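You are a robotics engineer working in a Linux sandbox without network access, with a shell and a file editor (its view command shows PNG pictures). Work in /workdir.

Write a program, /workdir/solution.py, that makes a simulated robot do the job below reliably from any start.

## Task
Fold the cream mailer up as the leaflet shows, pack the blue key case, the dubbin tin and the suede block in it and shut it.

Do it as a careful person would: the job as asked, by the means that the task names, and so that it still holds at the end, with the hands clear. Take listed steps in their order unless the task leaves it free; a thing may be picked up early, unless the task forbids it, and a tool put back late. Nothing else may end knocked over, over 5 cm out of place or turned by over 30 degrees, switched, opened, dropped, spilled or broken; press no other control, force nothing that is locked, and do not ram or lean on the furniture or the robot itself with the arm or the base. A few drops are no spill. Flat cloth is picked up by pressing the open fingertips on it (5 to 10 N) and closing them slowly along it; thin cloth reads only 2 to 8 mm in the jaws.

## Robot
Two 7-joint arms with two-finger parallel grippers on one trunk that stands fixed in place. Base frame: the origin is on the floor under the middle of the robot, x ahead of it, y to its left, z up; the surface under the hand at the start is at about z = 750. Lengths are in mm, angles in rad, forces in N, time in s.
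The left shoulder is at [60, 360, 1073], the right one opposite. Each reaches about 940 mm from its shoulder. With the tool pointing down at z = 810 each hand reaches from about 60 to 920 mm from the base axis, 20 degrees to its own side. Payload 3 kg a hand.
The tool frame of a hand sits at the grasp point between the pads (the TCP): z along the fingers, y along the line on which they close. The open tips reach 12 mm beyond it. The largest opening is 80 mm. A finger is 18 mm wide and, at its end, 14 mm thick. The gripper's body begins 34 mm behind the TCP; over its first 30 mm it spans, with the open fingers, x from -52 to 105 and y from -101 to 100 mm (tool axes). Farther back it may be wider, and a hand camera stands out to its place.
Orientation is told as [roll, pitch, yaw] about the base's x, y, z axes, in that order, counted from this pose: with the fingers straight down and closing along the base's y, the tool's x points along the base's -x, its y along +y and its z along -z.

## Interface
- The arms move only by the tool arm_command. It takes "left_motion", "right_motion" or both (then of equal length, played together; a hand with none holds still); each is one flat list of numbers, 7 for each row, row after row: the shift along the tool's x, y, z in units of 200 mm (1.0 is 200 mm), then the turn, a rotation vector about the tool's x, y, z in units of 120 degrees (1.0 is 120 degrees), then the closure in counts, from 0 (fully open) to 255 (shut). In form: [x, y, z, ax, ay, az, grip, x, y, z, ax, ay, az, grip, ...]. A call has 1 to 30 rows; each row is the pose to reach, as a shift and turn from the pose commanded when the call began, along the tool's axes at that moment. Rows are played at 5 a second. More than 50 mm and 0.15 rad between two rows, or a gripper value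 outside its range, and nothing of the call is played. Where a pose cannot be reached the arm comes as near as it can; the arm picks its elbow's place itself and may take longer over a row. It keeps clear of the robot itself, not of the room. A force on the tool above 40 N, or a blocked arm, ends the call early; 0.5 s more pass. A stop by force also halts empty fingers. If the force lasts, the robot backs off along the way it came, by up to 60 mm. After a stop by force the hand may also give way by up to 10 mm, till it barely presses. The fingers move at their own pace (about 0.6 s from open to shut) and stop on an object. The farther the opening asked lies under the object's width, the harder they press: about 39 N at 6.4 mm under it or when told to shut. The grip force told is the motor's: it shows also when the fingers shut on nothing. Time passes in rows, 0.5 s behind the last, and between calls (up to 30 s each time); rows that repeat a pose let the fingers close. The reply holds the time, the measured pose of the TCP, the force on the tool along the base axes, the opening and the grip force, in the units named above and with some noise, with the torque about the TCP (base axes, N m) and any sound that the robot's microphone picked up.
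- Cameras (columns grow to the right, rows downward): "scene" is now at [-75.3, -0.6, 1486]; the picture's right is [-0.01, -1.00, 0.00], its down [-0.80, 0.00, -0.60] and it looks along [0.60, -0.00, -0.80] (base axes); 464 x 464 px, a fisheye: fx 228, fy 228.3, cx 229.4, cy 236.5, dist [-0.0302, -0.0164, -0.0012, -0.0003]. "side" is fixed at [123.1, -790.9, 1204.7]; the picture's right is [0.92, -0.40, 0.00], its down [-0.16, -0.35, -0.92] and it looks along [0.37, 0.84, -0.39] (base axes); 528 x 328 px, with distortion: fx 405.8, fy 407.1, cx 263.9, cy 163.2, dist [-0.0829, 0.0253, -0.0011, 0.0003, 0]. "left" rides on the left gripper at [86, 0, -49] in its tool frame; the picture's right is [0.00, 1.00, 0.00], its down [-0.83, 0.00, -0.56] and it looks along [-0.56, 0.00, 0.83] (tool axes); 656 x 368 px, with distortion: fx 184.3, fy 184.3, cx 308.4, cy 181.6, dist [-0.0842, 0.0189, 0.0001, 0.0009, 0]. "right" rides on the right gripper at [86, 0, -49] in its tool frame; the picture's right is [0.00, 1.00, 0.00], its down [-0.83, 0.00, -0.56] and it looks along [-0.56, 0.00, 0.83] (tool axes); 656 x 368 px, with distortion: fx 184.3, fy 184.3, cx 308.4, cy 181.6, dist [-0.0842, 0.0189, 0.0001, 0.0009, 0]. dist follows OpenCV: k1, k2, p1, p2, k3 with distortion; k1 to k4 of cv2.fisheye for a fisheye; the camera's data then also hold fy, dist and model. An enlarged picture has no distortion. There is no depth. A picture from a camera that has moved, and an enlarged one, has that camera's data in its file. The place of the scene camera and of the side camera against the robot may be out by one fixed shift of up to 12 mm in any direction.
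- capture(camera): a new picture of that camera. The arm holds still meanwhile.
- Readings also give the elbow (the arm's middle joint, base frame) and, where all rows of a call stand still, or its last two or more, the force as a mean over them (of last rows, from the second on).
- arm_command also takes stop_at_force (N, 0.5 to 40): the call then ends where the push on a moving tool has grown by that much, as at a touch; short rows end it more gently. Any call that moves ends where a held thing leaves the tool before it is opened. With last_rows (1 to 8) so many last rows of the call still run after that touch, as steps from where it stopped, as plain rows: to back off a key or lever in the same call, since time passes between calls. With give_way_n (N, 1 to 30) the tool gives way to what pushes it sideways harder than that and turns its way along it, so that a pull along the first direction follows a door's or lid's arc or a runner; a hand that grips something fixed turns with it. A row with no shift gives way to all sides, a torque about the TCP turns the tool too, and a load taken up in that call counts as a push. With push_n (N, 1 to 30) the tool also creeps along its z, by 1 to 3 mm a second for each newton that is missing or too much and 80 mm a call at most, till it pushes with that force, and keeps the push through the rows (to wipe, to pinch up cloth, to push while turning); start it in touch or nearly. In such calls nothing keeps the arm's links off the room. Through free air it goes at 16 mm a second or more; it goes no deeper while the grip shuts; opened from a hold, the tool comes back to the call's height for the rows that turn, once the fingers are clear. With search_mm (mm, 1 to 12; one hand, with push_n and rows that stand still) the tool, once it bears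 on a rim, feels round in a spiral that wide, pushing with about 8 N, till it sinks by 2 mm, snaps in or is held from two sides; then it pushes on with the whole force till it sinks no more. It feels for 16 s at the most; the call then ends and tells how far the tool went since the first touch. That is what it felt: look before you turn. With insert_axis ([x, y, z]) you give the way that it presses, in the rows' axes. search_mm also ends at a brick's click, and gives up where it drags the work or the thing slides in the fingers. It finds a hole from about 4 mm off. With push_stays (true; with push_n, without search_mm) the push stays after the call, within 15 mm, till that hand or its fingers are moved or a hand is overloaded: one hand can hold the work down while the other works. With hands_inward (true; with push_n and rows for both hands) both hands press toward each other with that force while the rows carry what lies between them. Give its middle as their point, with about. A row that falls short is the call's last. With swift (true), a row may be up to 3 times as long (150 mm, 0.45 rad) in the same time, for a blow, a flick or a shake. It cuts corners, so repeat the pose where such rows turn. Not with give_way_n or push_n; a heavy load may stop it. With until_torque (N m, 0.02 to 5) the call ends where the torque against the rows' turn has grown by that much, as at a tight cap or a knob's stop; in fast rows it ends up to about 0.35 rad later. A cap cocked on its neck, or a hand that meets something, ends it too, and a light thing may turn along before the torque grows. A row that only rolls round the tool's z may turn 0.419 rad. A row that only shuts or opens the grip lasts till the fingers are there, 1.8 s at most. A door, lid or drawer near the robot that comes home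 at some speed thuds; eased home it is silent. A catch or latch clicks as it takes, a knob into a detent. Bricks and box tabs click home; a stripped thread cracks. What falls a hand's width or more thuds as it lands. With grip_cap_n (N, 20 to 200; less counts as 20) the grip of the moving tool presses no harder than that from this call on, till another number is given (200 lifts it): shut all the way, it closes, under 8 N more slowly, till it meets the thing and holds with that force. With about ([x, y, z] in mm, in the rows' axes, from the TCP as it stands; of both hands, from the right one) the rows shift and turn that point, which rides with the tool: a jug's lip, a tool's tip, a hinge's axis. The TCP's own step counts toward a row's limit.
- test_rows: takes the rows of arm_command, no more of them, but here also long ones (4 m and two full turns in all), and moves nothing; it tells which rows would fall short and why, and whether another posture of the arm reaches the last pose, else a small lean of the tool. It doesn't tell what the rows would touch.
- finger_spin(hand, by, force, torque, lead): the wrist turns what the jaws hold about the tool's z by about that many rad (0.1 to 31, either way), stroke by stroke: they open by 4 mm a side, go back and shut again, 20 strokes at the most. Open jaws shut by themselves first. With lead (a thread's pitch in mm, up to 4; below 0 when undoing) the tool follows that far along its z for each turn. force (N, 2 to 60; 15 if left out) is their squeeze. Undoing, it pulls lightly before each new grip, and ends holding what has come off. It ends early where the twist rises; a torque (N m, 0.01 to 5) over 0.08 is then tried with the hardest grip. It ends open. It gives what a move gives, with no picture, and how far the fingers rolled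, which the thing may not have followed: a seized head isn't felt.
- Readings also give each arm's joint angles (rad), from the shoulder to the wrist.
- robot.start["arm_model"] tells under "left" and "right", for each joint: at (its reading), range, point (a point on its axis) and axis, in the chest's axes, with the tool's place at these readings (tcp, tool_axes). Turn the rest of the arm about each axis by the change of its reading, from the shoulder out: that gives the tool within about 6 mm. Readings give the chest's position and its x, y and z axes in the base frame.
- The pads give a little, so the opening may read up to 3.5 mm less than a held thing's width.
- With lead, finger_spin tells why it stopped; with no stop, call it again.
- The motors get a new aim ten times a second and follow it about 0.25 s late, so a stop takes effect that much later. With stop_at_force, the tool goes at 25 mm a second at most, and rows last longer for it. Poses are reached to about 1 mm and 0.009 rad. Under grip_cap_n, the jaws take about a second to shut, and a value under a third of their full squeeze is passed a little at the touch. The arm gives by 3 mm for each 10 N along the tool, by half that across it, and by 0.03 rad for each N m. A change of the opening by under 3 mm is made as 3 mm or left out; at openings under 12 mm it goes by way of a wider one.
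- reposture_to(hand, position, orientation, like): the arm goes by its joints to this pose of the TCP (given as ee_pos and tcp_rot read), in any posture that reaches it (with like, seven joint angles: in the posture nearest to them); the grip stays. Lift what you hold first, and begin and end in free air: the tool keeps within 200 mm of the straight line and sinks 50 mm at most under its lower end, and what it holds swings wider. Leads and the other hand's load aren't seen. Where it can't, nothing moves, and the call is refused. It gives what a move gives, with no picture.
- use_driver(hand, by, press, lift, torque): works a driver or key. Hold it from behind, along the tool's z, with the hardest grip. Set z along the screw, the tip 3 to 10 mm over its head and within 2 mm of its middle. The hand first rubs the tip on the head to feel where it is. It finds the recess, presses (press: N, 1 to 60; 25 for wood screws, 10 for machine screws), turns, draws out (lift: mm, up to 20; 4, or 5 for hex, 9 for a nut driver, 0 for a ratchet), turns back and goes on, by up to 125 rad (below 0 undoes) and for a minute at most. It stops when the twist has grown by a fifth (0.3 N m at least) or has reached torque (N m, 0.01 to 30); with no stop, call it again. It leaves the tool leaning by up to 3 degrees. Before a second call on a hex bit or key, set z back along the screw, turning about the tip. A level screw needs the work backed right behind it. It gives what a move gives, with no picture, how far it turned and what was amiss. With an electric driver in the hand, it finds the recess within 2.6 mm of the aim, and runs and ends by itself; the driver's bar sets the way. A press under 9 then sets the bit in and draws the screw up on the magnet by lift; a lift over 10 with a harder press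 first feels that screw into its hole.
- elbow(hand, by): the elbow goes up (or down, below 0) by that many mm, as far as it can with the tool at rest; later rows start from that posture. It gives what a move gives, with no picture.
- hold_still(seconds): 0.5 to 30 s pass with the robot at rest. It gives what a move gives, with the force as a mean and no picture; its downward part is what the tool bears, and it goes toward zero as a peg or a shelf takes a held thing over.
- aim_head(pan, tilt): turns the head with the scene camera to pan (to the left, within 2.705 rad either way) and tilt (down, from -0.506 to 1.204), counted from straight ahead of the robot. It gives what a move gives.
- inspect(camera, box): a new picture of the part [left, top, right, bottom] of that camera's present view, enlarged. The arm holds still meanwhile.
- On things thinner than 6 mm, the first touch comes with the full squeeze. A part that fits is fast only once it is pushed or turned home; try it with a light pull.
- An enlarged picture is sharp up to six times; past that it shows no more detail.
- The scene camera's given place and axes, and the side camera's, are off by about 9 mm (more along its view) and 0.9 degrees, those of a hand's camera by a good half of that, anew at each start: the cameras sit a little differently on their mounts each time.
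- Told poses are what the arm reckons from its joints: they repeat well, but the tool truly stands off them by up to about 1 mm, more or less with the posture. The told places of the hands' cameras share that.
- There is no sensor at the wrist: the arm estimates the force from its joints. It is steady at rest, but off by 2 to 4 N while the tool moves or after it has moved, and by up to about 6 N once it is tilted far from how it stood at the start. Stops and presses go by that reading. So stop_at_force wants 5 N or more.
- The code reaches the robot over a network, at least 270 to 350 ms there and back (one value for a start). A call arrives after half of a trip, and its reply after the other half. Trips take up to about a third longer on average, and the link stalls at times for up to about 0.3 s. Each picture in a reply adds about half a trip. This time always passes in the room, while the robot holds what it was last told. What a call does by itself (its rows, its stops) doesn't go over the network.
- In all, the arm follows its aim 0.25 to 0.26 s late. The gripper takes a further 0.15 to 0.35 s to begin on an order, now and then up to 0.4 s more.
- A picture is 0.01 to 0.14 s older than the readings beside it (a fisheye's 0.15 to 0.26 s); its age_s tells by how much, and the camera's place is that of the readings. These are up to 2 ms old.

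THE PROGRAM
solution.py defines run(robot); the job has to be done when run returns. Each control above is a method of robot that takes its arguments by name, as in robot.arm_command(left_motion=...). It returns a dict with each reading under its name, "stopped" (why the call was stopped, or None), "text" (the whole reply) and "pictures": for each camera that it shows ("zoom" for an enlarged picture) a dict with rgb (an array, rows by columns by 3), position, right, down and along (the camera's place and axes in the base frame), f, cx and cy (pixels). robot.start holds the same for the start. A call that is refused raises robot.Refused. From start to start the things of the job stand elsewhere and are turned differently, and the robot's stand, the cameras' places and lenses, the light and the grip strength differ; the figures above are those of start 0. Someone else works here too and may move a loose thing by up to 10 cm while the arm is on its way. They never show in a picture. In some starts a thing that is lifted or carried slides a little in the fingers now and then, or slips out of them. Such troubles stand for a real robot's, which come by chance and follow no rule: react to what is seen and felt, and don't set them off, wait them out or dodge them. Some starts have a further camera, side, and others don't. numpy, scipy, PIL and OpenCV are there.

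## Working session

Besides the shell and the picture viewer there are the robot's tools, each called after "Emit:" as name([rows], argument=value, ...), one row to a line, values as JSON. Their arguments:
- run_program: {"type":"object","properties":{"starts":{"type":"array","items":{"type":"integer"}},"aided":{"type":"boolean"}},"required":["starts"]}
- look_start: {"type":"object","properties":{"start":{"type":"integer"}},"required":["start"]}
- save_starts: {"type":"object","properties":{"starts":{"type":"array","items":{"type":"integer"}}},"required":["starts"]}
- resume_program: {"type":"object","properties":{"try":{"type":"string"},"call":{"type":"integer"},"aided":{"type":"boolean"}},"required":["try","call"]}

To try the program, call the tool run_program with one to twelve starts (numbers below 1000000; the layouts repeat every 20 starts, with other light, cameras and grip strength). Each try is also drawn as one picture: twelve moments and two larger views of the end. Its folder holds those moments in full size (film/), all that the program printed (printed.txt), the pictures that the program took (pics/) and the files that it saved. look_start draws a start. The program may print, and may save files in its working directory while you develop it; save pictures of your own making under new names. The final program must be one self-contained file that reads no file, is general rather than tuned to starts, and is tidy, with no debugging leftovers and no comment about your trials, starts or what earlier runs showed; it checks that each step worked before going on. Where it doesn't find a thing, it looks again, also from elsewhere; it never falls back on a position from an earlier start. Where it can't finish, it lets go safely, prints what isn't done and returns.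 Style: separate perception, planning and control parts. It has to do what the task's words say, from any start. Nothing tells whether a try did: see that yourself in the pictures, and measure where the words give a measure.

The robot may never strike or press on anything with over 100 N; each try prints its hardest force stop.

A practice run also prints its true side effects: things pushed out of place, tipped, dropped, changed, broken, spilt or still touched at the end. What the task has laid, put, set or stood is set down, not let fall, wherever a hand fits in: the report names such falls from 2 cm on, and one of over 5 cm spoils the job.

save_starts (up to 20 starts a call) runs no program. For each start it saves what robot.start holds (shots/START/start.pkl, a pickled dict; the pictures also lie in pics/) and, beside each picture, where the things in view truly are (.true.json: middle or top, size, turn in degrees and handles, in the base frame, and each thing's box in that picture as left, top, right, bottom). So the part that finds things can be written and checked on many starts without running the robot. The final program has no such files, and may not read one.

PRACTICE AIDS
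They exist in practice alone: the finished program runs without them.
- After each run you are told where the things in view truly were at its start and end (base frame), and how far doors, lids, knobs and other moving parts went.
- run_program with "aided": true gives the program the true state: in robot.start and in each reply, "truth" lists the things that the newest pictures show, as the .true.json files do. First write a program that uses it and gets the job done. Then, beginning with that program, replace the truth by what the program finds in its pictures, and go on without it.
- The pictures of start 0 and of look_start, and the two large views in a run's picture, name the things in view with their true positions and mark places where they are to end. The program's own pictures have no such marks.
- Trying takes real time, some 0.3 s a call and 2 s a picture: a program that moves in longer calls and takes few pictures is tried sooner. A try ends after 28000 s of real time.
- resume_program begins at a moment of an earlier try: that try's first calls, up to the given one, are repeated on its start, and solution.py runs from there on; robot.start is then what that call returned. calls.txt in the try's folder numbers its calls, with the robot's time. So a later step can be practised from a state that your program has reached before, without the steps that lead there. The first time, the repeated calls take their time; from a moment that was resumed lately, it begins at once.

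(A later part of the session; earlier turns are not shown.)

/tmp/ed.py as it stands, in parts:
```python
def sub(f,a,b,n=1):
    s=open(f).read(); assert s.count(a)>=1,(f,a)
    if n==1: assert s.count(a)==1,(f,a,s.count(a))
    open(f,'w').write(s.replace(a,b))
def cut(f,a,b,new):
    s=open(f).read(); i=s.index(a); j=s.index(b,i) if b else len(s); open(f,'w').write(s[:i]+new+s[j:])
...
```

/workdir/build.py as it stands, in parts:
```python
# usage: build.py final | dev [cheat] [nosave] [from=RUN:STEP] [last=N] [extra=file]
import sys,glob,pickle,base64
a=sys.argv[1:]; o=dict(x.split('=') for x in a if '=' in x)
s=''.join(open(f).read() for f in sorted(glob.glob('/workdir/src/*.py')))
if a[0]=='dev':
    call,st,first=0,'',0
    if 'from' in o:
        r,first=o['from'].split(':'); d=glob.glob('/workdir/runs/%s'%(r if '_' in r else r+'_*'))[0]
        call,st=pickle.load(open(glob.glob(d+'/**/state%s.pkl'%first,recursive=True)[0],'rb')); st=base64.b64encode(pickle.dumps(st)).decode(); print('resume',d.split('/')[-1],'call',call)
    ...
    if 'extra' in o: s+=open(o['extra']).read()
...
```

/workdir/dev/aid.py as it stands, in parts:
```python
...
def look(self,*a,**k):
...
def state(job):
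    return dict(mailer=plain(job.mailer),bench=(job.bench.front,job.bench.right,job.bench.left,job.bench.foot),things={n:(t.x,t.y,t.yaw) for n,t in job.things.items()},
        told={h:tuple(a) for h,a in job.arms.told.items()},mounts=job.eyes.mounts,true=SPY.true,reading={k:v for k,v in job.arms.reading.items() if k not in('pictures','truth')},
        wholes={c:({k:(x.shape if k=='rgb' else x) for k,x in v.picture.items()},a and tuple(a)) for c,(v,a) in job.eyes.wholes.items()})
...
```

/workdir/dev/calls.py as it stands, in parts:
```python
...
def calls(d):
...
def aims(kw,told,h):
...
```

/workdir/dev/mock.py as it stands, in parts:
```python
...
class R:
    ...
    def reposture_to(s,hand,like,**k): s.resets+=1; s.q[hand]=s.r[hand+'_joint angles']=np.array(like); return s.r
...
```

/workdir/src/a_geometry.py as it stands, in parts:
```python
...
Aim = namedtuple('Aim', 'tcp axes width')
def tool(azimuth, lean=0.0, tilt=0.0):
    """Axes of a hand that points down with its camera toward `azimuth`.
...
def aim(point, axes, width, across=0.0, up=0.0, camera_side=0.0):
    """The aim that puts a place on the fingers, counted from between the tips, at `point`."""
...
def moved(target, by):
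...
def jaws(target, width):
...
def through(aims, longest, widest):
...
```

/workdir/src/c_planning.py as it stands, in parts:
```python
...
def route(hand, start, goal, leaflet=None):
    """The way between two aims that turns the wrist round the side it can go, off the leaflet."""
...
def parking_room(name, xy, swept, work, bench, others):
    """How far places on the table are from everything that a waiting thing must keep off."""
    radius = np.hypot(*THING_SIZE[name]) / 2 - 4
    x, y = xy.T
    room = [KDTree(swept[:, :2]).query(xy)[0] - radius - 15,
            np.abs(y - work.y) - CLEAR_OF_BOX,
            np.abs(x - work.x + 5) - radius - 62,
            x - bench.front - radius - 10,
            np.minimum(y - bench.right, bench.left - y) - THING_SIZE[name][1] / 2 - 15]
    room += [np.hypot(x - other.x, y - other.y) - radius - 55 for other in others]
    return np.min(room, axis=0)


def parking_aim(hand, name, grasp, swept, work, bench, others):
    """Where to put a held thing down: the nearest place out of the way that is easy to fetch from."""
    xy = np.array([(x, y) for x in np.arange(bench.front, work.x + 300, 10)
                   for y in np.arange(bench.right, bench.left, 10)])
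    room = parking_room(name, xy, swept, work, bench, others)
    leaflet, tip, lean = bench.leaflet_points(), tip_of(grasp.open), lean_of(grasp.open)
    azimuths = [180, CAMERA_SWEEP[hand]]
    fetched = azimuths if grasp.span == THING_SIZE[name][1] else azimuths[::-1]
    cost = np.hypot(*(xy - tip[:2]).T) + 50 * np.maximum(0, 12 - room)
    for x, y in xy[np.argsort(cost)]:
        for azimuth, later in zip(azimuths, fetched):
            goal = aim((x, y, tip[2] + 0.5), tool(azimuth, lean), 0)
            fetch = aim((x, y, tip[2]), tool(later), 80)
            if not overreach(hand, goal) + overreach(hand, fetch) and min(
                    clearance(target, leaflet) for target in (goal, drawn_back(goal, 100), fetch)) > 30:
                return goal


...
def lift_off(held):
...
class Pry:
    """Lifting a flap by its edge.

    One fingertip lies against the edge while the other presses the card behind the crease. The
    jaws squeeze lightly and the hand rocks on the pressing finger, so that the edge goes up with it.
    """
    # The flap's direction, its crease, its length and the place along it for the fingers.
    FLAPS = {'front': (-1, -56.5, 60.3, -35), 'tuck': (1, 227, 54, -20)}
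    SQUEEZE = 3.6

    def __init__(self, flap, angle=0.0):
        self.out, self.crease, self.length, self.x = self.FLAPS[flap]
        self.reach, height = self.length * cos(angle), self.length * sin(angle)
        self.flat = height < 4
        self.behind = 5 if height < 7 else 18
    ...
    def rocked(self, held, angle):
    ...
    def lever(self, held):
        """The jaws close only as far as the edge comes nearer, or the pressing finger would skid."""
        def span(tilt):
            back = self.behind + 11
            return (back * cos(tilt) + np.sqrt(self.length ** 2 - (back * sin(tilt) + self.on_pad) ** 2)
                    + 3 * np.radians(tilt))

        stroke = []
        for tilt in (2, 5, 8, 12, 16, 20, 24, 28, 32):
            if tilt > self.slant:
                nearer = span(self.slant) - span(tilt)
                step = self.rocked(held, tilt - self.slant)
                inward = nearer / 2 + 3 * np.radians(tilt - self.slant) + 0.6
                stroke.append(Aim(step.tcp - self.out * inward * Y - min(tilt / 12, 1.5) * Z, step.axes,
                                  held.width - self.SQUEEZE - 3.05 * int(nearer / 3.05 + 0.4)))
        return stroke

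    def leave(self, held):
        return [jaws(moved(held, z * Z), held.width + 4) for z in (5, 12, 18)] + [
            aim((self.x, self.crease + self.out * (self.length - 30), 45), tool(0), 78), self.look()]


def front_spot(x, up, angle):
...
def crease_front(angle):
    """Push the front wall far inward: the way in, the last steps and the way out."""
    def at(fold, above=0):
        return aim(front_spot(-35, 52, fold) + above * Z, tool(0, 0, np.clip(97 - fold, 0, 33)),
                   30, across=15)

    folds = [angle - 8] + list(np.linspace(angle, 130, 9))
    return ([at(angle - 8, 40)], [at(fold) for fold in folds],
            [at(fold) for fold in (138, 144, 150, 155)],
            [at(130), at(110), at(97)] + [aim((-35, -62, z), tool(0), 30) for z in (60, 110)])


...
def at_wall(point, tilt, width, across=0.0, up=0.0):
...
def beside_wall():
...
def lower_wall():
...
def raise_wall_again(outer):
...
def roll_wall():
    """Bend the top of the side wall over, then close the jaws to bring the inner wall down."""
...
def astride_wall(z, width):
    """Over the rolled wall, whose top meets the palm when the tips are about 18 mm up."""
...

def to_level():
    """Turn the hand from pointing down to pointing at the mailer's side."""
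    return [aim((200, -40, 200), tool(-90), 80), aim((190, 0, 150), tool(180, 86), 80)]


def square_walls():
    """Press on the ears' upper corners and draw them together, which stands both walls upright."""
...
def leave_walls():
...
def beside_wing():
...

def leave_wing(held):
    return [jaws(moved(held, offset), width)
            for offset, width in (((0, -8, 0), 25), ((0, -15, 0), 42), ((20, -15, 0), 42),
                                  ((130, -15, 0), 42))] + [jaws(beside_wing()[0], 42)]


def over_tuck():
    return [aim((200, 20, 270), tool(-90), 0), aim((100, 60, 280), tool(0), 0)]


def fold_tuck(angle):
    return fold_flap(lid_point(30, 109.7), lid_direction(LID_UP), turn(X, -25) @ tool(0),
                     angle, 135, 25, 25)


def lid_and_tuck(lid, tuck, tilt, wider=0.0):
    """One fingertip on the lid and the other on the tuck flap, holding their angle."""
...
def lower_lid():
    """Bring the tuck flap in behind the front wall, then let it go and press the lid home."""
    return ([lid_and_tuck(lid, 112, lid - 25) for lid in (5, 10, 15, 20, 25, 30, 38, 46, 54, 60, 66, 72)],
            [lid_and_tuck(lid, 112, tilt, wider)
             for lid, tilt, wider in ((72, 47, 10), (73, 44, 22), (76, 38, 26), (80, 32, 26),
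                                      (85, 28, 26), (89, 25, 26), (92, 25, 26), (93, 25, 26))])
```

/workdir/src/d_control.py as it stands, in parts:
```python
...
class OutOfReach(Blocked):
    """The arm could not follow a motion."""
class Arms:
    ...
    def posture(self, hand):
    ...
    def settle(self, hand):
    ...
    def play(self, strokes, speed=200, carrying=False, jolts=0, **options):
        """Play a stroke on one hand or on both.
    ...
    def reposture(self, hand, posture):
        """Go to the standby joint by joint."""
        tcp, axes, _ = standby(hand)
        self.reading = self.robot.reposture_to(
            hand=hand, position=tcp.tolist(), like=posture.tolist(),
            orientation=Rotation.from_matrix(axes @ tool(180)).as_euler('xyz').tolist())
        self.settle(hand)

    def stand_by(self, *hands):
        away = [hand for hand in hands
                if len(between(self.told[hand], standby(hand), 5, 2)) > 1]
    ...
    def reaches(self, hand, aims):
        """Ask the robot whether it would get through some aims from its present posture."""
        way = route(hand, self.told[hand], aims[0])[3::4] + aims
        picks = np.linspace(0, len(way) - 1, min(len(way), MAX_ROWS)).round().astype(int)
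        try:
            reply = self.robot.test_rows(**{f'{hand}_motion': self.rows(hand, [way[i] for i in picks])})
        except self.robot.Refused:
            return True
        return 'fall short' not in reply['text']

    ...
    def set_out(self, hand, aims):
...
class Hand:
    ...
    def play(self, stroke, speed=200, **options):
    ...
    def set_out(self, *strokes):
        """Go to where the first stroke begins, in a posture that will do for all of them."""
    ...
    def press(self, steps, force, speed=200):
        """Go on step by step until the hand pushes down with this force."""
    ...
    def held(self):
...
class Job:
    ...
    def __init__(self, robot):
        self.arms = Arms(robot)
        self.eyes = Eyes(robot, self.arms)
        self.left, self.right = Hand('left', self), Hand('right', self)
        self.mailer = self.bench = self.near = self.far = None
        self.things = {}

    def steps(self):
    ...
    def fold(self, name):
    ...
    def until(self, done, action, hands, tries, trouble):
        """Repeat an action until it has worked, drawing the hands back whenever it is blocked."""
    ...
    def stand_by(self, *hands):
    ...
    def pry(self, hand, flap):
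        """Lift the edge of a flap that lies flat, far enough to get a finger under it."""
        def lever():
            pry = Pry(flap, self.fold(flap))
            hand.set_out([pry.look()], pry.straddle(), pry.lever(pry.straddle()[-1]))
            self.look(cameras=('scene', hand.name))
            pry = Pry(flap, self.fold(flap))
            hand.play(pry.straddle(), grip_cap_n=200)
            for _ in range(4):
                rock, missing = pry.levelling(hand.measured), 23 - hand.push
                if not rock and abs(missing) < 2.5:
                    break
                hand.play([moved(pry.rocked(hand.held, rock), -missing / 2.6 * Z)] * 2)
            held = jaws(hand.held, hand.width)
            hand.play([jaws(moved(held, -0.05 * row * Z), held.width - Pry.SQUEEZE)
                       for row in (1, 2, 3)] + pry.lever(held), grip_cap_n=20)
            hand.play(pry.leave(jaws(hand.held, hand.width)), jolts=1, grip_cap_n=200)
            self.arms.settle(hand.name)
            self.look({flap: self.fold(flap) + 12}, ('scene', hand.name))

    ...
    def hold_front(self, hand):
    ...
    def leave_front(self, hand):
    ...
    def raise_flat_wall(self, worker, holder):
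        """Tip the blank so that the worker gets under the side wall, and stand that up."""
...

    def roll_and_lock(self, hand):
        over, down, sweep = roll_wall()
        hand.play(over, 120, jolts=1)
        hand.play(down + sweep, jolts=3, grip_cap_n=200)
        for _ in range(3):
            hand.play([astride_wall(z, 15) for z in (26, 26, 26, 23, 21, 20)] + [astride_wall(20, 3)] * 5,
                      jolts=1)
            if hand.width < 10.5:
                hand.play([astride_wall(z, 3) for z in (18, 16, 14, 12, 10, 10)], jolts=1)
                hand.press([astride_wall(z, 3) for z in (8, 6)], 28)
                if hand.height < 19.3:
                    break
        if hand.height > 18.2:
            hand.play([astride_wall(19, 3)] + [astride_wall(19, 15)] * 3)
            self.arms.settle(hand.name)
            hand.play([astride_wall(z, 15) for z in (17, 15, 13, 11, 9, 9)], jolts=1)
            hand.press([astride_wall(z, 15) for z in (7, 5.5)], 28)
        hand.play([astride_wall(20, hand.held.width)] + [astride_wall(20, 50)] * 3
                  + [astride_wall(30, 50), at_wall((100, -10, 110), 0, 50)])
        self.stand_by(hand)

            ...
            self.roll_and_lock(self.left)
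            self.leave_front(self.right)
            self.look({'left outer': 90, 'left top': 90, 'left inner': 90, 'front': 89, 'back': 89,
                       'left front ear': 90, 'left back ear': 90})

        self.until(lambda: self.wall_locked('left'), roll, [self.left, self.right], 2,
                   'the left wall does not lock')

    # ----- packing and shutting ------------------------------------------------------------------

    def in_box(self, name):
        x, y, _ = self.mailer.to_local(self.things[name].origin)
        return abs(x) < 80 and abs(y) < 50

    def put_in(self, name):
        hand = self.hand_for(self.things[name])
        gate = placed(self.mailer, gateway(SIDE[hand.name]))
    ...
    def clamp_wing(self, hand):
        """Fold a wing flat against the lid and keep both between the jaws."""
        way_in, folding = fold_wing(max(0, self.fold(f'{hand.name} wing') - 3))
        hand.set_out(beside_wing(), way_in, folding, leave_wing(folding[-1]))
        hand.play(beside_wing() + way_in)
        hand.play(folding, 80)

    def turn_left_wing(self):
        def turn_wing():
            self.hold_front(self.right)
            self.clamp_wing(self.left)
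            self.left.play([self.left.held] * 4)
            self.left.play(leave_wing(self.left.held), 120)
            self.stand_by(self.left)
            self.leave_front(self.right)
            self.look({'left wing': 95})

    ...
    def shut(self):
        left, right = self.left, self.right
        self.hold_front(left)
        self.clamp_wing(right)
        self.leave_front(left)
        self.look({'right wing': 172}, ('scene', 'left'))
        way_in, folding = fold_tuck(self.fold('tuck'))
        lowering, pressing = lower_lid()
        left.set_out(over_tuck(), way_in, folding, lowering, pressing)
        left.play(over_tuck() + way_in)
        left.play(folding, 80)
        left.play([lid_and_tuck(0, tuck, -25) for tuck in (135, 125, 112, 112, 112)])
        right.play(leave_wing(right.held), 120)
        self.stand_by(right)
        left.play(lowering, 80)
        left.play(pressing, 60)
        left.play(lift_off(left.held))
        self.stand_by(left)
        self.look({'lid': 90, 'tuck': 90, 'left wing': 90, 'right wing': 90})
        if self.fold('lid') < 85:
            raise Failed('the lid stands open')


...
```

```bash
cd /workdir; for s in 31 35; do sed -n '/STEP 9/,$p' runs/048_start$s/log.txt | grep -v reposture | sed -E 's/ (lb|lf|rb|rf|rI|rO|rT|lI|lO|lT)=[0-9]+//g; s/ t0//' | cut -c1-170 | tail -16; echo; done
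```

```text
#584 1118s shut:1774 L(-200.7 20.4 269.7)(-1 -0 0) w0.0 | (-1 1 2) y-0 B=90 F=89 T=24 lW=100 rW=172 
#585 1123s shut:1775 L(-29.5 73.7 207.9)(2 -1 -0) w0.0 | (-1 1 2) y-0 B=90 F=89 T=24 lW=100 rW=172 
#586 1126s shut:1776 L(-29.0 51.5 157.5)(-1 -7 16) w27.5 | (-1 -0 4) y-1 t3 B=89 L=2 T=115 lW=100 rW=172 
#587 1128s shut:1777 L(-29.6 47.5 159.9)(1 -2 4) w27.5 | (-2 1 2) y-1 B=89 T=108 lW=100 rW=172 
#588 1134s shut:1778 R(219.3 -30.9 170.1)(3 2 1) w42.0 | (-2 -0 2) y-3 B=89 T=107 lW=100 rW=103 
#589 1137s stand_by:1209 R(299.4 -6.9 388.6)(3 -0 3) w80.0 | (-2 -0 2) y-3 B=89 T=107 lW=100 rW=103 
#590 1140s shut:1780 L(-30.2 -38.4 84.2)(-2 -1 1) w27.5 | (-2 12 1) y-0 B=91 F=89 L=71 T=87 lW=100 rW=103 
#591 1143s shut:1781 L(-28.7 -27.9 49.0)(-1 -3 8) w80.0 | (-1 26 1) y-4 B=91 F=91 L=86 T=48 lW=100 rW=103 
#592 1144s shut:1782 L(-29.9 -27.7 162.8)(-0 -0 -0) w80.0 | (-1 26 1) y-4 F=91 L=46 T=60 lW=100 rW=103 
#593 1147s stand_by:1209 L(-292.8 -33.8 388.2)(1 -0 -0) w80.0 | (-1 26 1) y-4 T=60 lW=100 rW=103 
   look 0.1s at (525.0 1.7 -97.0) B=91 F=91 L=46 T=60 lW=100 rW=103
FAILED Failed('the lid stands open')
#598 1152s back_off:1287 L(-286.9 -80.3 394.5)(0 -2 -1) w80.0 | (-0 -0 1) y0 L=46 T=60 lW=100 rW=103 
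#599 1154s back_off:1287 L(-305.4 -82.3 532.6)(0 -1 -1) w80.0 | (-0 -0 1) y0 L=46 T=60 rW=103 
#600 1155s back_off:1287 R(301.5 -9.8 394.3)(5 0 1) w80.0 | (-0 -0 1) y0 L=46 T=60 rW=103 
#601 1157s back_off:1287 R(318.8 -8.5 532.0)(5 -2 0) w80.0 | (-0 -0 1) y0  

#408 798s clamp_wing:1750 R(124.0 91.6 123.7)(1 2 -3) w0.0 | (-1 -1 2) y0 B=90 F=90 lW=126 
#409 802s clamp_wing:1751 R(57.5 58.4 125.4)(9 2 -0) w5.2 | (-4 1 2) y1 F=90 T=21 rW=172 
#410 806s leave_front:1634 L(-109.8 -57.0 123.8)(-1 -0 -2) w55.9 | (-8 4 2) y-1 T=21 lW=98 rW=172 
#411 809s stand_by:1209 L(-295.6 -13.8 388.9)(-1 -0 -0) w79.8 | (-9 4 2) y-1 B=89 F=90 T=21 lW=98 rW=172 
   look 0.0s at (498.3 9.5 -91.3) B=89 F=90 T=21 lW=98 rW=172
#416 816s shut:1774 L(-199.2 20.7 270.2)(-1 0 -0) w0.0 | (-0 1 2) y-1 B=89 F=90 T=21 lW=98 rW=172 
#417 820s shut:1775 L(-30.6 76.9 207.3)(0 1 1) w0.0 | (-0 1 2) y-1 B=89 F=90 T=21 lW=98 rW=172 
#418 824s shut:1776 L(-29.8 52.7 158.9)(-2 -6 19) w27.5 | (1 -1 4) y0 t3 B=89 L=2 T=115 lW=98 rW=172 
#419 826s shut:1777 L(-30.2 49.3 160.1)(-1 -0 4) w27.5 | (-1 2 1) y-1 B=89 T=109 lW=98 rW=172 
#420 831s shut:1778 R(220.3 -29.4 170.2)(-2 1 -1) w41.8 | (-4 -1 2) y-5 B=89 T=109 lW=98 rW=103 
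#421 835s stand_by:1209 R(307.2 -11.2 389.3)(-1 3 -3) w79.8 | (-4 -1 2) y-5 B=89 T=109 lW=98 rW=103 
#422 838s shut:1780 L(-30.6 -36.4 83.9)(0 0 -2) w27.3 | (-2 7 1) y-1 B=91 F=89 L=70 T=102 lW=98 rW=103 
#423 840s shut:1781 L(-29.7 -25.7 44.5)(0 -0 2) w80.0 | (-2 19 1) y-3 B=90 F=89 L=91 T=88 lW=98 rW=103 
#424 842s shut:1782 L(-30.6 -26.3 163.7)(-1 0 -2) w80.0 | (-2 19 1) y-3 F=89 L=91 T=88 lW=98 rW=103 
#425 845s stand_by:1209 L(-287.2 -25.7 388.3)(-2 0 -1) w80.0 | (-2 19 1) y-3 lW=98 rW=103 
   look 0.1s at (516.7 11.0 -94.0) B=90 F=89 L=91 T=88 lW=98 rW=103
```

```bash
cd /workdir; for s in 24 33; do sed -n '/STEP 9/,$p' runs/048_start$s/log.txt | grep -v reposture | sed -E 's/ (lb|lf|rb|rf|rI|rO|rT|lI|lO|lT)=[0-9]+//g; s/ t0//' | cut -c1-150 | tail -9 | head -7; echo; done; python3 - <<'E'
exec(open('/workdir/dev/calls.py').read())
print([round(a.width,1) for a in fold_tuck(21)[1]],[round(a.width,1) for a in lower_lid()[0]])
E
sed -n '/STEP 5/,$p' runs/048_start33/log.txt | grep -E "raise_flat|hold_front" | head -7 | sed -E 's/ (lb|lf|rb|rf|T)=[0-9]+//g' | cut -c1-170; grep -h " test " runs/048_start{21,27,28,31,33}/log.txt | sed -E 's/^#[0-9]+ test //; s/row [0-9, ]+\(/(/; s/short by.*//' | sort | uniq -c | sort -rn | head
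```

```text
#421 840s shut:1776 L(-30.5 52.0 152.2)(0 -1 7) w25.9 | (-0 -2 3) y-0 t1 B=89 T=134 lW=92 rW=171 
#422 841s shut:1777 L(-30.3 48.2 158.4)(1 1 2) w27.6 | (-1 -0 2) y-1 B=89 T=113 lW=92 rW=172 
#423 847s shut:1778 R(219.7 -29.7 170.7)(-2 -1 -0) w42.2 | (-3 -1 2) y-3 B=89 T=111 lW=92 rW=103 
#424 850s stand_by:1209 R(308.0 -13.9 388.3)(-3 -3 0) w79.9 | (-3 -1 2) y-3 B=89 T=111 lW=92 rW=103 
#425 854s shut:1780 L(-31.5 -37.0 83.6)(-0 1 1) w28.1 | (-3 5 1) y-1 B=91 F=89 L=69 T=106 lW=92 rW=103 
#426 856s shut:1781 L(-31.6 -26.4 44.2)(1 -2 3) w79.7 | (-3 23 1) y-3 B=90 F=89 L=91 T=88 lW=92 rW=103 
#427 858s shut:1782 L(-31.8 -26.6 163.1)(2 0 -1) w79.7 | (-3 23 1) y-3 F=89 L=91 T=88 lW=92 rW=103 

#463 942s shut:1776 L(-29.6 53.3 158.9)(-4 -5 21) w27.4 | (0 -2 4) y0 t3 B=89 L=3 T=116 lW=97 rW=171 
#464 944s shut:1777 L(-29.8 49.3 160.7)(-2 -0 6) w28.3 | (0 -1 1) y1 B=89 T=109 lW=97 rW=172 
#465 950s shut:1778 R(219.7 -29.4 170.5)(2 1 -1) w42.3 | (-1 -3 2) y-1 B=89 T=109 lW=97 rW=103 
#466 953s stand_by:1209 R(338.6 -23.6 389.0)(1 1 -2) w80.1 | (-1 -3 2) y-1 B=89 T=109 lW=97 rW=103 
#467 956s shut:1780 L(-30.6 -36.1 84.3)(-2 0 3) w28.6 | (-2 4 1) y0 B=91 F=89 L=69 T=108 lW=97 rW=103 
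#468 959s shut:1781 L(-29.8 -26.3 44.6)(-2 -2 4) w79.8 | (-0 20 1) y-2 B=90 F=89 L=91 T=88 lW=97 rW=103 
#469 961s shut:1782 L(-30.4 -25.9 162.8)(-0 0 1) w79.8 | (-0 20 1) y-2 F=89 L=91 T=88 lW=97 rW=103 

[0, 10, 20, 30, 38, 38, 38, np.float64(35.1), np.float64(33.9), np.float64(30.6), np.float64(25.3), np.float64(25.3), np.float64(25.3), np.float64(25.3)] [np.float64(27.6), np.float64(27.6), np.float64(27.6), np.float64(27.6), np.float64(27.6), np.float64(27.6), np.float64(27.6), np.float64(27.6), np.float64(27.6), np.float64(27.6), np.float64(27.6), np.float64(27.6)]
#242 472s hold_front:1630 L(-101.8 -70.7 122.3)(-2 -0 3) w54.0 | (-0 -0 1) y0 t0 B=68 F=74 
#243 475s hold_front:1631 L(-59.4 -56.3 38.3)(-2 0 3) w2.8 | (-1 1 2) y0 t1 B=69 F=89 
#246 481s raise_flat_wall:1641 R(238.2 -8.3 90.4)(1 0 -0) w0.0 | (-1 1 2) y0 t1 B=69 F=89 
#247 482s raise_flat_wall:1642 L(-67.8 -55.8 44.2)(-1 -1 2) w3.9 R(238.4 -10.5 46.8)(1 -1 -2) w0.0 | (-10 2 3) y-1 t2 B=69 F=86 
#248 483s raise_flat_wall:1644 R(215.9 -10.8 44.8)(1 1 -3) w0.0 | (-10 1 3) y0 t2 B=69 F=88 
#249 485s raise_flat_wall:1645 L(-60.0 -56.1 39.7)(-3 -1 6) w2.8 R(204.6 -10.3 45.1)(2 2 -3) w0.0 | (-1 2 2) y0 t0 B=70 F=89 
#250 487s raise_flat_wall:1647 R(94.0 -10.1 106.7)(1 3 -2) w0.0 | (-1 1 2) y0 t0 B=70 F=89 
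     10 left hand would fall short: (row 5: joint 5 at its end (1 is at the shoulder); 
      8 left hand would fall short: (row 5: joint 5, 7 at its end (1 is at the shoulder); 
      6 left hand would fall short: (row 5: joint 2, 5 at its end (1 is at the shoulder); 
      5 right hand would fall short: (row 5: joint 5, 6 at its end (1 is at 
      5 left hand would fall short: (row 5: joint 5, 6 at its end (1 is at t
```

View /workdir/runs/048_start31/film.png

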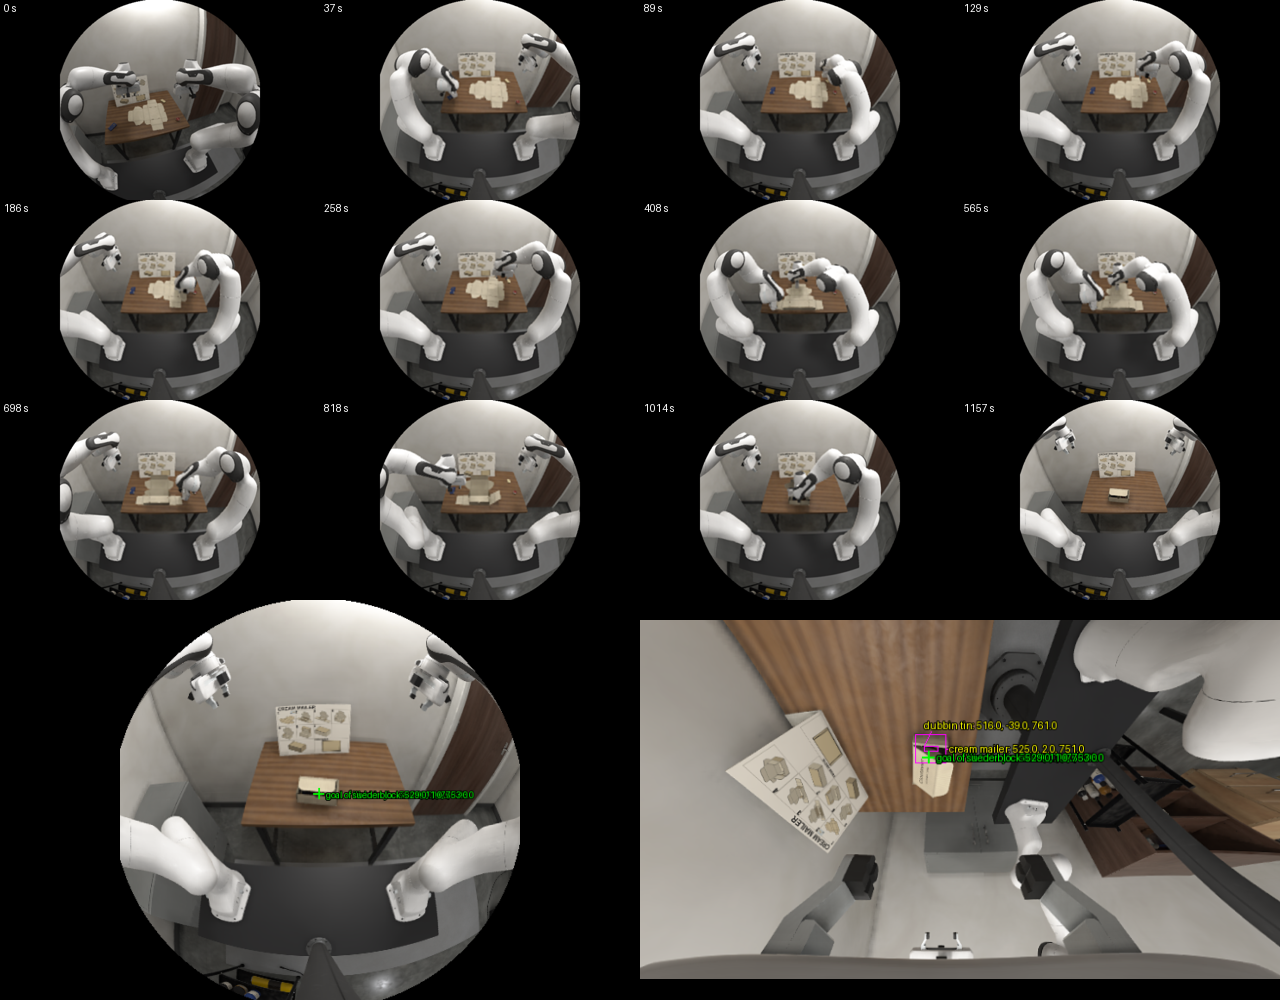

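```bash
cd /workdir; cat /tmp/ed.py; cat > /tmp/e1.py <<'E'
exec(open('/tmp/ed.py').read())
# pry: drag the card while lifting
sub(P,'''    jaws squeeze lightly and the hand rocks on the pressing finger, so that the edge goes up with it.
''','''    jaws squeeze lightly and the hand rocks on the pressing finger, so that the edge goes up with it.
    Meanwhile the hand shoves the card along: the table's friction holds the edge against the pad.
''')
sub(P,'''        stroke = []
        for tilt in (2, 5, 8, 12, 16, 20, 24, 28, 32):
            if tilt > self.slant:
                nearer = span(self.slant) - span(tilt)
                step = self.rocked(held, tilt - self.slant)
                inward = nearer / 2 + 3 * np.radians(tilt - self.slant) + 0.6
                stroke.append(Aim(step.tcp - self.out * inward * Y - min(tilt / 12, 1.5) * Z, step.axes,
                                  held.width - self.SQUEEZE - 3.05 * int(nearer / 3.05 + 0.4)))
        return stroke
''','''        stroke = []
        for tilt in (0, 0, 0, 2, 5, 8, 12, 16, 20, 24, 28, 32):
            if tilt and tilt <= self.slant:
                continue
            tilt = max(tilt, self.slant)
            nearer = span(self.slant) - span(tilt)
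            step = self.rocked(held, tilt - self.slant)
            shove = np.interp(len(stroke), (0, 2, 11), (1.5, 4, 10)) if self.flat else 0.6
            inward = nearer / 2 + 3 * np.radians(tilt - self.slant) + shove
            stroke.append(Aim(step.tcp - self.out * inward * Y - min(tilt / 12, 1.5) * Z, step.axes,
                              held.width - self.SQUEEZE - 3.05 * int(nearer / 3.05 + 0.4)))
        return stroke
''')
sub(C,'''            held = jaws(hand.held, hand.width)
            hand.play([jaws(moved(held, -0.05 * row * Z), held.width - Pry.SQUEEZE)
                       for row in (1, 2, 3)] + pry.lever(held), grip_cap_n=20)
''','''            hand.play(pry.lever(jaws(hand.held, hand.width)), grip_cap_n=20)
''')
sub(P,'''            aim((self.x, self.crease + self.out * (self.length - 30), 45), tool(0), 78), self.look()]''',
'''            aim((self.x, self.crease + self.out * (self.length - 36), 45), tool(0), 78), self.look()]''')
sub(P,"return aim(front_spot(-35, 52, fold) + above * Z","return aim(front_spot(35, 52, fold) + above * Z")
sub(P,"[aim((-35, -62, z), tool(0), 30) for z in (60, 110)]","[aim((35, -62, z), tool(0), 30) for z in (60, 110)]")
sub(P,'''            np.abs(x - work.x + 5) - radius - 62,
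''','')
sub(P,'''    xy = np.array([(x, y) for x in np.arange(bench.front, work.x + 300, 10)
                   for y in np.arange(bench.right, bench.left, 10)])''','''    edge = bench.left if hand == 'left' else bench.right
    xy = np.array([(x, y) for x in np.arange(bench.front, work.x + 300, 10)
                   for y in np.linspace(work.y, edge, 45)])''')
sub(C,'''        way = route(hand, self.told[hand], aims[0])[3::4] + aims
''','''        way = route(hand, self.told[hand], aims[0]) + through(aims, 39, 7.9)
''')
sub(C,'''        self.reading = self.robot.reposture_to(
            hand=hand, position=tcp.tolist(), like=posture.tolist(),
            orientation=Rotation.from_matrix(axes @ tool(180)).as_euler('xyz').tolist())
''','''        try:
            self.reading = self.robot.reposture_to(
                hand=hand, position=tcp.tolist(), like=posture.tolist(),
                orientation=Rotation.from_matrix(axes @ tool(180)).as_euler('xyz').tolist())
        except self.robot.Refused as refusal:
            raise OutOfReach(refusal) from refusal
''')
cut(C,'    def roll_and_lock(self, hand):','    # ----- packing and shutting','''    def rolled(self, side):
        return (abs(self.fold(f'{side} outer') - 90) < 10
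                and abs(self.fold(f'{side} top') + self.fold(f'{side} inner') - 180) < 20)

    def lock(self, hand):
        """Lean on the rolled wall and shut the jaws, which sweeps its tabs into their slots."""
        for depth in (15.5, 13.5, 17, 15.5):
            hand.play([astride_wall(z, 15) for z in (26, 26, 26, 23, 21, 19, 17.5, depth)]
                      + [astride_wall(depth, 3)] * 5, jolts=1, grip_cap_n=200)
            if not 7 < hand.width < 11:
                return
            hand.play([astride_wall(z, 3) for z in (13, 11, 10, 10, 14, 17)]
                      + [astride_wall(17, 15)] * 3, jolts=1)
            self.arms.settle(hand.name)
            hand.play([astride_wall(z, 15) for z in (17, 15, 13, 11, 9, 9)], jolts=1)
            hand.press([astride_wall(z, 15) for z in (7, 5.5)], 26)
            if hand.height < 18.5:
                self.locked.add(hand.name)
                return

    def roll_and_lock(self, hand):
        """Take a side wall from wherever it is to where its tabs are home."""
        if self.rolled(hand.name):
            hand.set_out(clear_wall()[::-1])
            hand.play(clear_wall()[::-1])
        else:
            over, down, sweep = roll_wall()
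            hand.set_out([beside_wall()], raise_wall_again(45), over, down, sweep)
            hand.play(raise_wall_again(self.fold(f'{hand.name} outer')), 120)
            hand.play(over, 120, jolts=1)
            hand.play(down + sweep, jolts=3, grip_cap_n=200)
        self.lock(hand)
        hand.play([astride_wall(20, hand.held.width)] + clear_wall())
        self.stand_by(hand)

    def look_at_wall(self, side):
        self.look({f'{side} {part}': 90 for part in ('outer', 'top', 'inner', 'front ear', 'back ear')}
                  | {'front': 88, 'back': 88})

    def lift_wall(self, worker, holder):
        side = worker.name

        def lift():
            self.raise_flat_wall(worker, holder)
            worker.play(lower_wall(), 150)
            self.leave_front(holder)
            self.stand_by(worker)
            self.look({f'{side} outer': 43, f'{side} top': 1, f'{side} inner': 1,
                       'front': max(80, self.fold('front'))})

        self.until(lambda: self.fold(f'{side} outer') > 25, lift, [worker, holder], 4,
                   f'the {side} wall stays flat')

    def roll_first_wall(self):
        def roll():
            way_in, squeeze = square_walls()
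            self.left.set_out(to_level(), way_in, squeeze, leave_walls())
            self.left.play(to_level() + way_in)
            idle = self.left.push
            self.left.play(squeeze)
            self.left.press([moved(squeeze[-1], -depth * Z) for depth in (1, 2, 3)], idle + 9)
            self.roll_and_lock(self.right)
            self.left.play(leave_walls())
            self.stand_by(self.left)
            self.look_at_wall('right')

        self.look()
        self.lift_wall(self.right, self.left)
        self.until(lambda: 'right' in self.locked and self.rolled('right'), roll,
                   [self.right, self.left], 3, 'the right wall does not lock')

    def roll_second_wall(self):
        def roll():
            self.hold_front(self.right)
            self.roll_and_lock(self.left)
            self.leave_front(self.right)
            self.look_at_wall('left')

        self.lift_wall(self.left, self.right)
        self.until(lambda: 'left' in self.locked and self.rolled('left'), roll,
                   [self.left, self.right], 3, 'the left wall does not lock')

''')
sub(C,"        self.things = {}\n","        self.things, self.locked = {}, set()\n")
sub(P,'''def to_level():''','''def clear_wall():
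    return [astride_wall(20, 50)] * 3 + [astride_wall(30, 50), at_wall((100, -10, 110), 0, 50)]


def to_level():''')
sub(P,'''def leave_wing(held):
    return [jaws(moved(held, offset), width)
            for offset, width in (((0, -8, 0), 25), ((0, -15, 0), 42), ((20, -15, 0), 42),
                                  ((130, -15, 0), 42))] + [jaws(beside_wing()[0], 42)]
''','''def leave_wing(held):
    return [jaws(moved(held, offset), width)
            for offset, width in (((0, -8, 0), 25), ((0, -15, 0), 42), ((20, -15, 0), 42),
                                  ((130, -15, 0), 42))]


def lean_on_wall():
    """Hold the box down by the top of its side wall, clear of the lid."""
    return [aim((x, -8, z), tool(180, 83), 64, camera_side=-9)
            for x, z in ((150, 90), (96, 72), (90.5, 68), (90.5, 68), (90.5, 64), (90.5, 62),
                         (90.5, 60), (90.5, 60))]
''')
sub(P,"angle, 135, 25, 25)","angle, 112, 25, 25)")
sub(C,'''        hand.set_out(beside_wing(), way_in, folding, leave_wing(folding[-1]))
''','''        hand.set_out(beside_wing(), way_in, folding, leave_wing(folding[-1]), lean_on_wall(),
                     beside_wing()[::-1])
''')
sub(C,"self.left.play(leave_wing(self.left.held), 120)","self.left.play(leave_wing(self.left.held) + beside_wing()[:1], 120)")
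sub(C,'''        left.play([lid_and_tuck(0, tuck, -25) for tuck in (135, 125, 112, 112, 112)])
        right.play(leave_wing(right.held), 120)
        self.stand_by(right)
        left.play(lowering, 80)
        left.play(pressing, 60)
        left.play(lift_off(left.held))
        self.stand_by(left)
''','''        left.play(lowering[:1] * 3)
        right.play(leave_wing(right.held), 120)
        right.play(lean_on_wall()[:1])
        self.look({'right wing': 103, 'tuck': 110}, ('scene', 'right'))
        idle = right.push
        right.play(lean_on_wall())
        right.press([moved(right.held, -depth * Z) for depth in (1.5, 3, 4.5, 6)], idle + 12)
        left.play(lowering, 80)
        left.play(pressing, 60)
        left.play(lift_off(left.held))
        self.stand_by(left)
        right.play(lean_on_wall()[1::-1] + beside_wing()[:1])
        self.stand_by(right)
''')
sub(P,'''    return ([lid_and_tuck(lid, 112, lid - 25) for lid in (5, 10, 15, 20, 25, 30, 38, 46, 54, 60, 66, 72)],''',
'''    return ([lid_and_tuck(lid, 112, lid - 25) for lid in (*range(0, 31, 5), 38, 46, 54, 60, 66, 72)],''')
E
python3 /tmp/e1.py; sed -i 's/job.mailer=Mailer(\*st\[.mailer.\]);/&job.locked=st.get("locked",set());/; s/return dict(mailer=plain(job.mailer),/&locked=job.locked,/' dev/aid.py; python3 build.py dev cheat; cat dev/mock.py | head -70 | cut -c1-220
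```

```text
def sub(f,a,b,n=1):
    s=open(f).read(); assert s.count(a)>=1,(f,a)
    if n==1: assert s.count(a)==1,(f,a,s.count(a))
    open(f,'w').write(s.replace(a,b))
def cut(f,a,b,new):
    s=open(f).read(); i=s.index(a); j=s.index(b,i) if b else len(s); open(f,'w').write(s[:i]+new+s[j:])
G,V,P,C=('/workdir/src/'+n for n in('a_geometry.py','b_perception.py','c_planning.py','d_control.py'))
1958 lines
# dry run: kinematics only, every guess comes true; checks clearance to the leaflet
import pickle,json,glob,sys
exec(''.join(open(f).read() for f in sorted(glob.glob('/workdir/src/*.py'))))
class R:
    class Refused(Exception): pass
    def __init__(s,n):
        s.start=pickle.load(open(f'/workdir/shots/{n}/start.pkl','rb')); s.r=dict(s.start); s.r.update(stopped=None,text=''); s.rows=0; s.calls=0; s.q={h:np.array(s.start[h+'_joint angles']) for h in HANDS}; s.M={h:Arm(s
        s.th={t['name']:t for fn in glob.glob(f'/workdir/shots/{n}/pics/*.true.json') for t in json.load(open(fn))['things']}
    def arm_command(s,**k):
        s.calls+=1; f=sys._getframe(1)
        while f.f_code.co_name in('ac','play','travel','press','set_out','prepare','stand_by','pinch','send'): f=f.f_back
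        tag='%s:%d'%(f.f_code.co_name,f.f_lineno)
        for h in HANDS:
            if h+'_motion' in k:
                m=np.array(k[h+'_motion']).reshape(-1,7); assert 1<=len(m)<=30
                A=Rotation.from_euler('xyz',s.r[h+'_tcp_rot']).as_matrix()@tool(180); p=np.array(s.r[h+'_ee_pos']); last=(p,A)
                for row in m:
                    q=p+A@row[:3]*200; B=A@Rotation.from_rotvec(row[3:6]*120,degrees=True).as_matrix()
                    assert np.linalg.norm(q-last[0])<50 and Rotation.from_matrix(last[1].T@B).magnitude()<.15
                    last=(q,B); a=Aim(q,B,80*(1-row[6]/255)); s.trace.append((h,tag,a,s.job.mailer))
                    qq,e=s.M[h].toward(s.q[h][None],a); s.q[h]=qq[0]; s.r[h+'_joint angles']=qq[0]; m_=np.degrees(np.minimum(qq[0]-s.M[h].ranges[0],s.M[h].ranges[1]-qq[0]))
                    if m_.min()-5*e[0]<7: s.low[h[0]+' '+tag]=min(s.low.get(h[0]+' '+tag,(99,0)),(round(m_.min()-5*e[0]),int(m_.argmin())+1))
                    S=s.M[h].spine(qq)[0]; D=np.linalg.norm(S[:,None]-s.M[OTHER[h]].spine(s.q[OTHER[h]][None])[0],axis=-1); k_=h[0]+' '+tag
                    D[7:,7:]=999
                    if D.min()<200: s.gap[k_]=min(s.gap.get(k_,(999,)),(round(D.min()),*map(int,np.unravel_index(D.argmin(),D.shape))))
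                    s.elb[k_]=min(s.elb.get(k_,999),round(-SIDE[h]*S[0,1]))
                    if S[0,0]<-170 or S[6,0]<135: s.gap[k_+' body']=(round(S[0,0]),round(S[6,0]))
                    if s.job.bench and q[0]>s.job.bench.foot[:,0].min()-250: s.worst=min(s.worst,(round(clearance(a,s.job.arms.leaflet if s.leaf is None else s.leaf)),tag))
                s.r[h+'_ee_pos']=q; s.r[h+'_tcp_rot']=Rotation.from_matrix(B@tool(180)).as_euler('xyz'); s.r[h+'_grip_width']=max(a.width,s.w if 'pick_up' in tag else 3)
        s.rows+=len(m); return s.r
    def reposture_to(s,hand,like,**k): s.resets+=1; s.q[hand]=s.r[hand+'_joint angles']=np.array(like); return s.r
    def test_rows(s,**k): return {'text':''}
    def aim_head(s,**k): return s.r
    def capture(s,camera): return s.start
    def inspect(s,camera,box): s.pics+=1; return {'pictures':{'zoom':s.start['pictures'][camera]}}
_ffb=find_flat_blank
def find_flat_blank(v):
    t=CUR.th['cream mailer']; return Mailer(*t['centre'][:2],t['yaw']),1
class J(Job):
    def grasp_for(s,name,to_pack):
        g=Job.grasp_for(s,name,to_pack); s.arms.robot.w=g.span; return g
    def park(s,name,swept):
        Job.park(s,name,swept); h=s.hand_for(s.things[name]); s.things[name].yaw=azimuth_of(s.arms.told[h.name])+(90 if s.arms.told[h.name].width==80 else 0)
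    def fit(s,guess,views,loose): return guess
    def calibrate(s,views):
        t=s.arms.robot.th['cream mailer']; s.mailer=Mailer(*t['centre'][:2],t['yaw'])
    def locate(s,name,camera='scene'):
        t=s.arms.robot.th[name]; return s.things.get(name) or Frame(*t['centre'][:2],t['yaw'])
def dry(n):
    global CUR
    r=CUR=R(n); j=r.job=J(r); t=r.th.get('leaflet')
    if t: u=turn(Z,t['yaw'])[:2,0]; b=np.array([-u[1],u[0]]); c=np.array(t['centre'][:2])-68*b; r.leaf=Bench(0,0,0,np.array([c+210*u,c-210*u])).leaflet_points()
    else: r.leaf=None
    for name,step in j.steps():
        step()
        if name.startswith('clear'): parked={k[:4]:(round(v.x),round(v.y)) for k,v in j.things.items()}
    print(n,'calls',r.calls,'pics',r.pics,'time %.0f'%(r.rows/5+r.calls*.9+r.pics*.8),'resets',r.resets,'leaflet',r.worst,'near %.0f far %.0f y %.0f'%(j.near.x,j.far.x,j.far.y),'; '.join('%s %d/j%d'%(t,*v) for t,v in r.l
    return r
if __name__=='__main__':
    for n in map(int,sys.argv[1:]):
        r=dry(n); pickle.dump([(h,t,a and tuple(a)) for h,t,a,m in r.trace],open(f'/tmp/trace{n}.pkl','wb'))
```

```bash
cd /workdir; sed -i "s/s.w if 'pick_up' in tag else 3)/s.w if 'pick_up' in tag else 9 if tag.startswith('lock') else 3)/" dev/mock.py; (python3 dev/mock.py 12 > /tmp/m12 2>&1 &) ; python3 dev/mock.py 16 2>&1 | tail -5 | cut -c1-700; sleep 5; tail -5 /tmp/m12 | cut -c1-700
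```

```text
16 calls 236 pics 83 time 727 resets 18 leaflet (17, 'lever:1525') near 347 far 487 y 0  | GAP l roll_and_lock:1695 196/7/6; l roll_and_lock:1697 188/10/6; l roll_and_lock:1698 191/10/6 | ELB r lever:1525 161 r lever:1526 92 r lever:1527 93 r hook:1582 109 r sweep:1632 155 r sweep:1633 90 r sweep:1634 85 r sweep:1635 89 r sweep:1636 151 l sweep:1632 143 l sweep:1633 84 l sweep:1634 79 l sweep:1635 79 l sweep:1636 128
12 calls 229 pics 83 time 707 resets 17 leaflet (18, 'clamp_wing:1782') near 355 far 479 y 0 r pick_up:1453 7/j4; r pick_up:1460 3/j4 | GAP l roll_and_lock:1695 194/7/6; l roll_and_lock:1697 187/10/6; l roll_and_lock:1698 190/10/6 | ELB r lever:1520 143 r lever:1525 140 r lever:1526 87 r lever:1527 88 r sweep:1632 154 r sweep:1633 89 r sweep:1634 84 r sweep:1635 84 r sweep:1636 140 l sweep:1632 167 l sweep:1633 96 l sweep:1634 92 l sweep:1635 97 l sweep:1636 166
```

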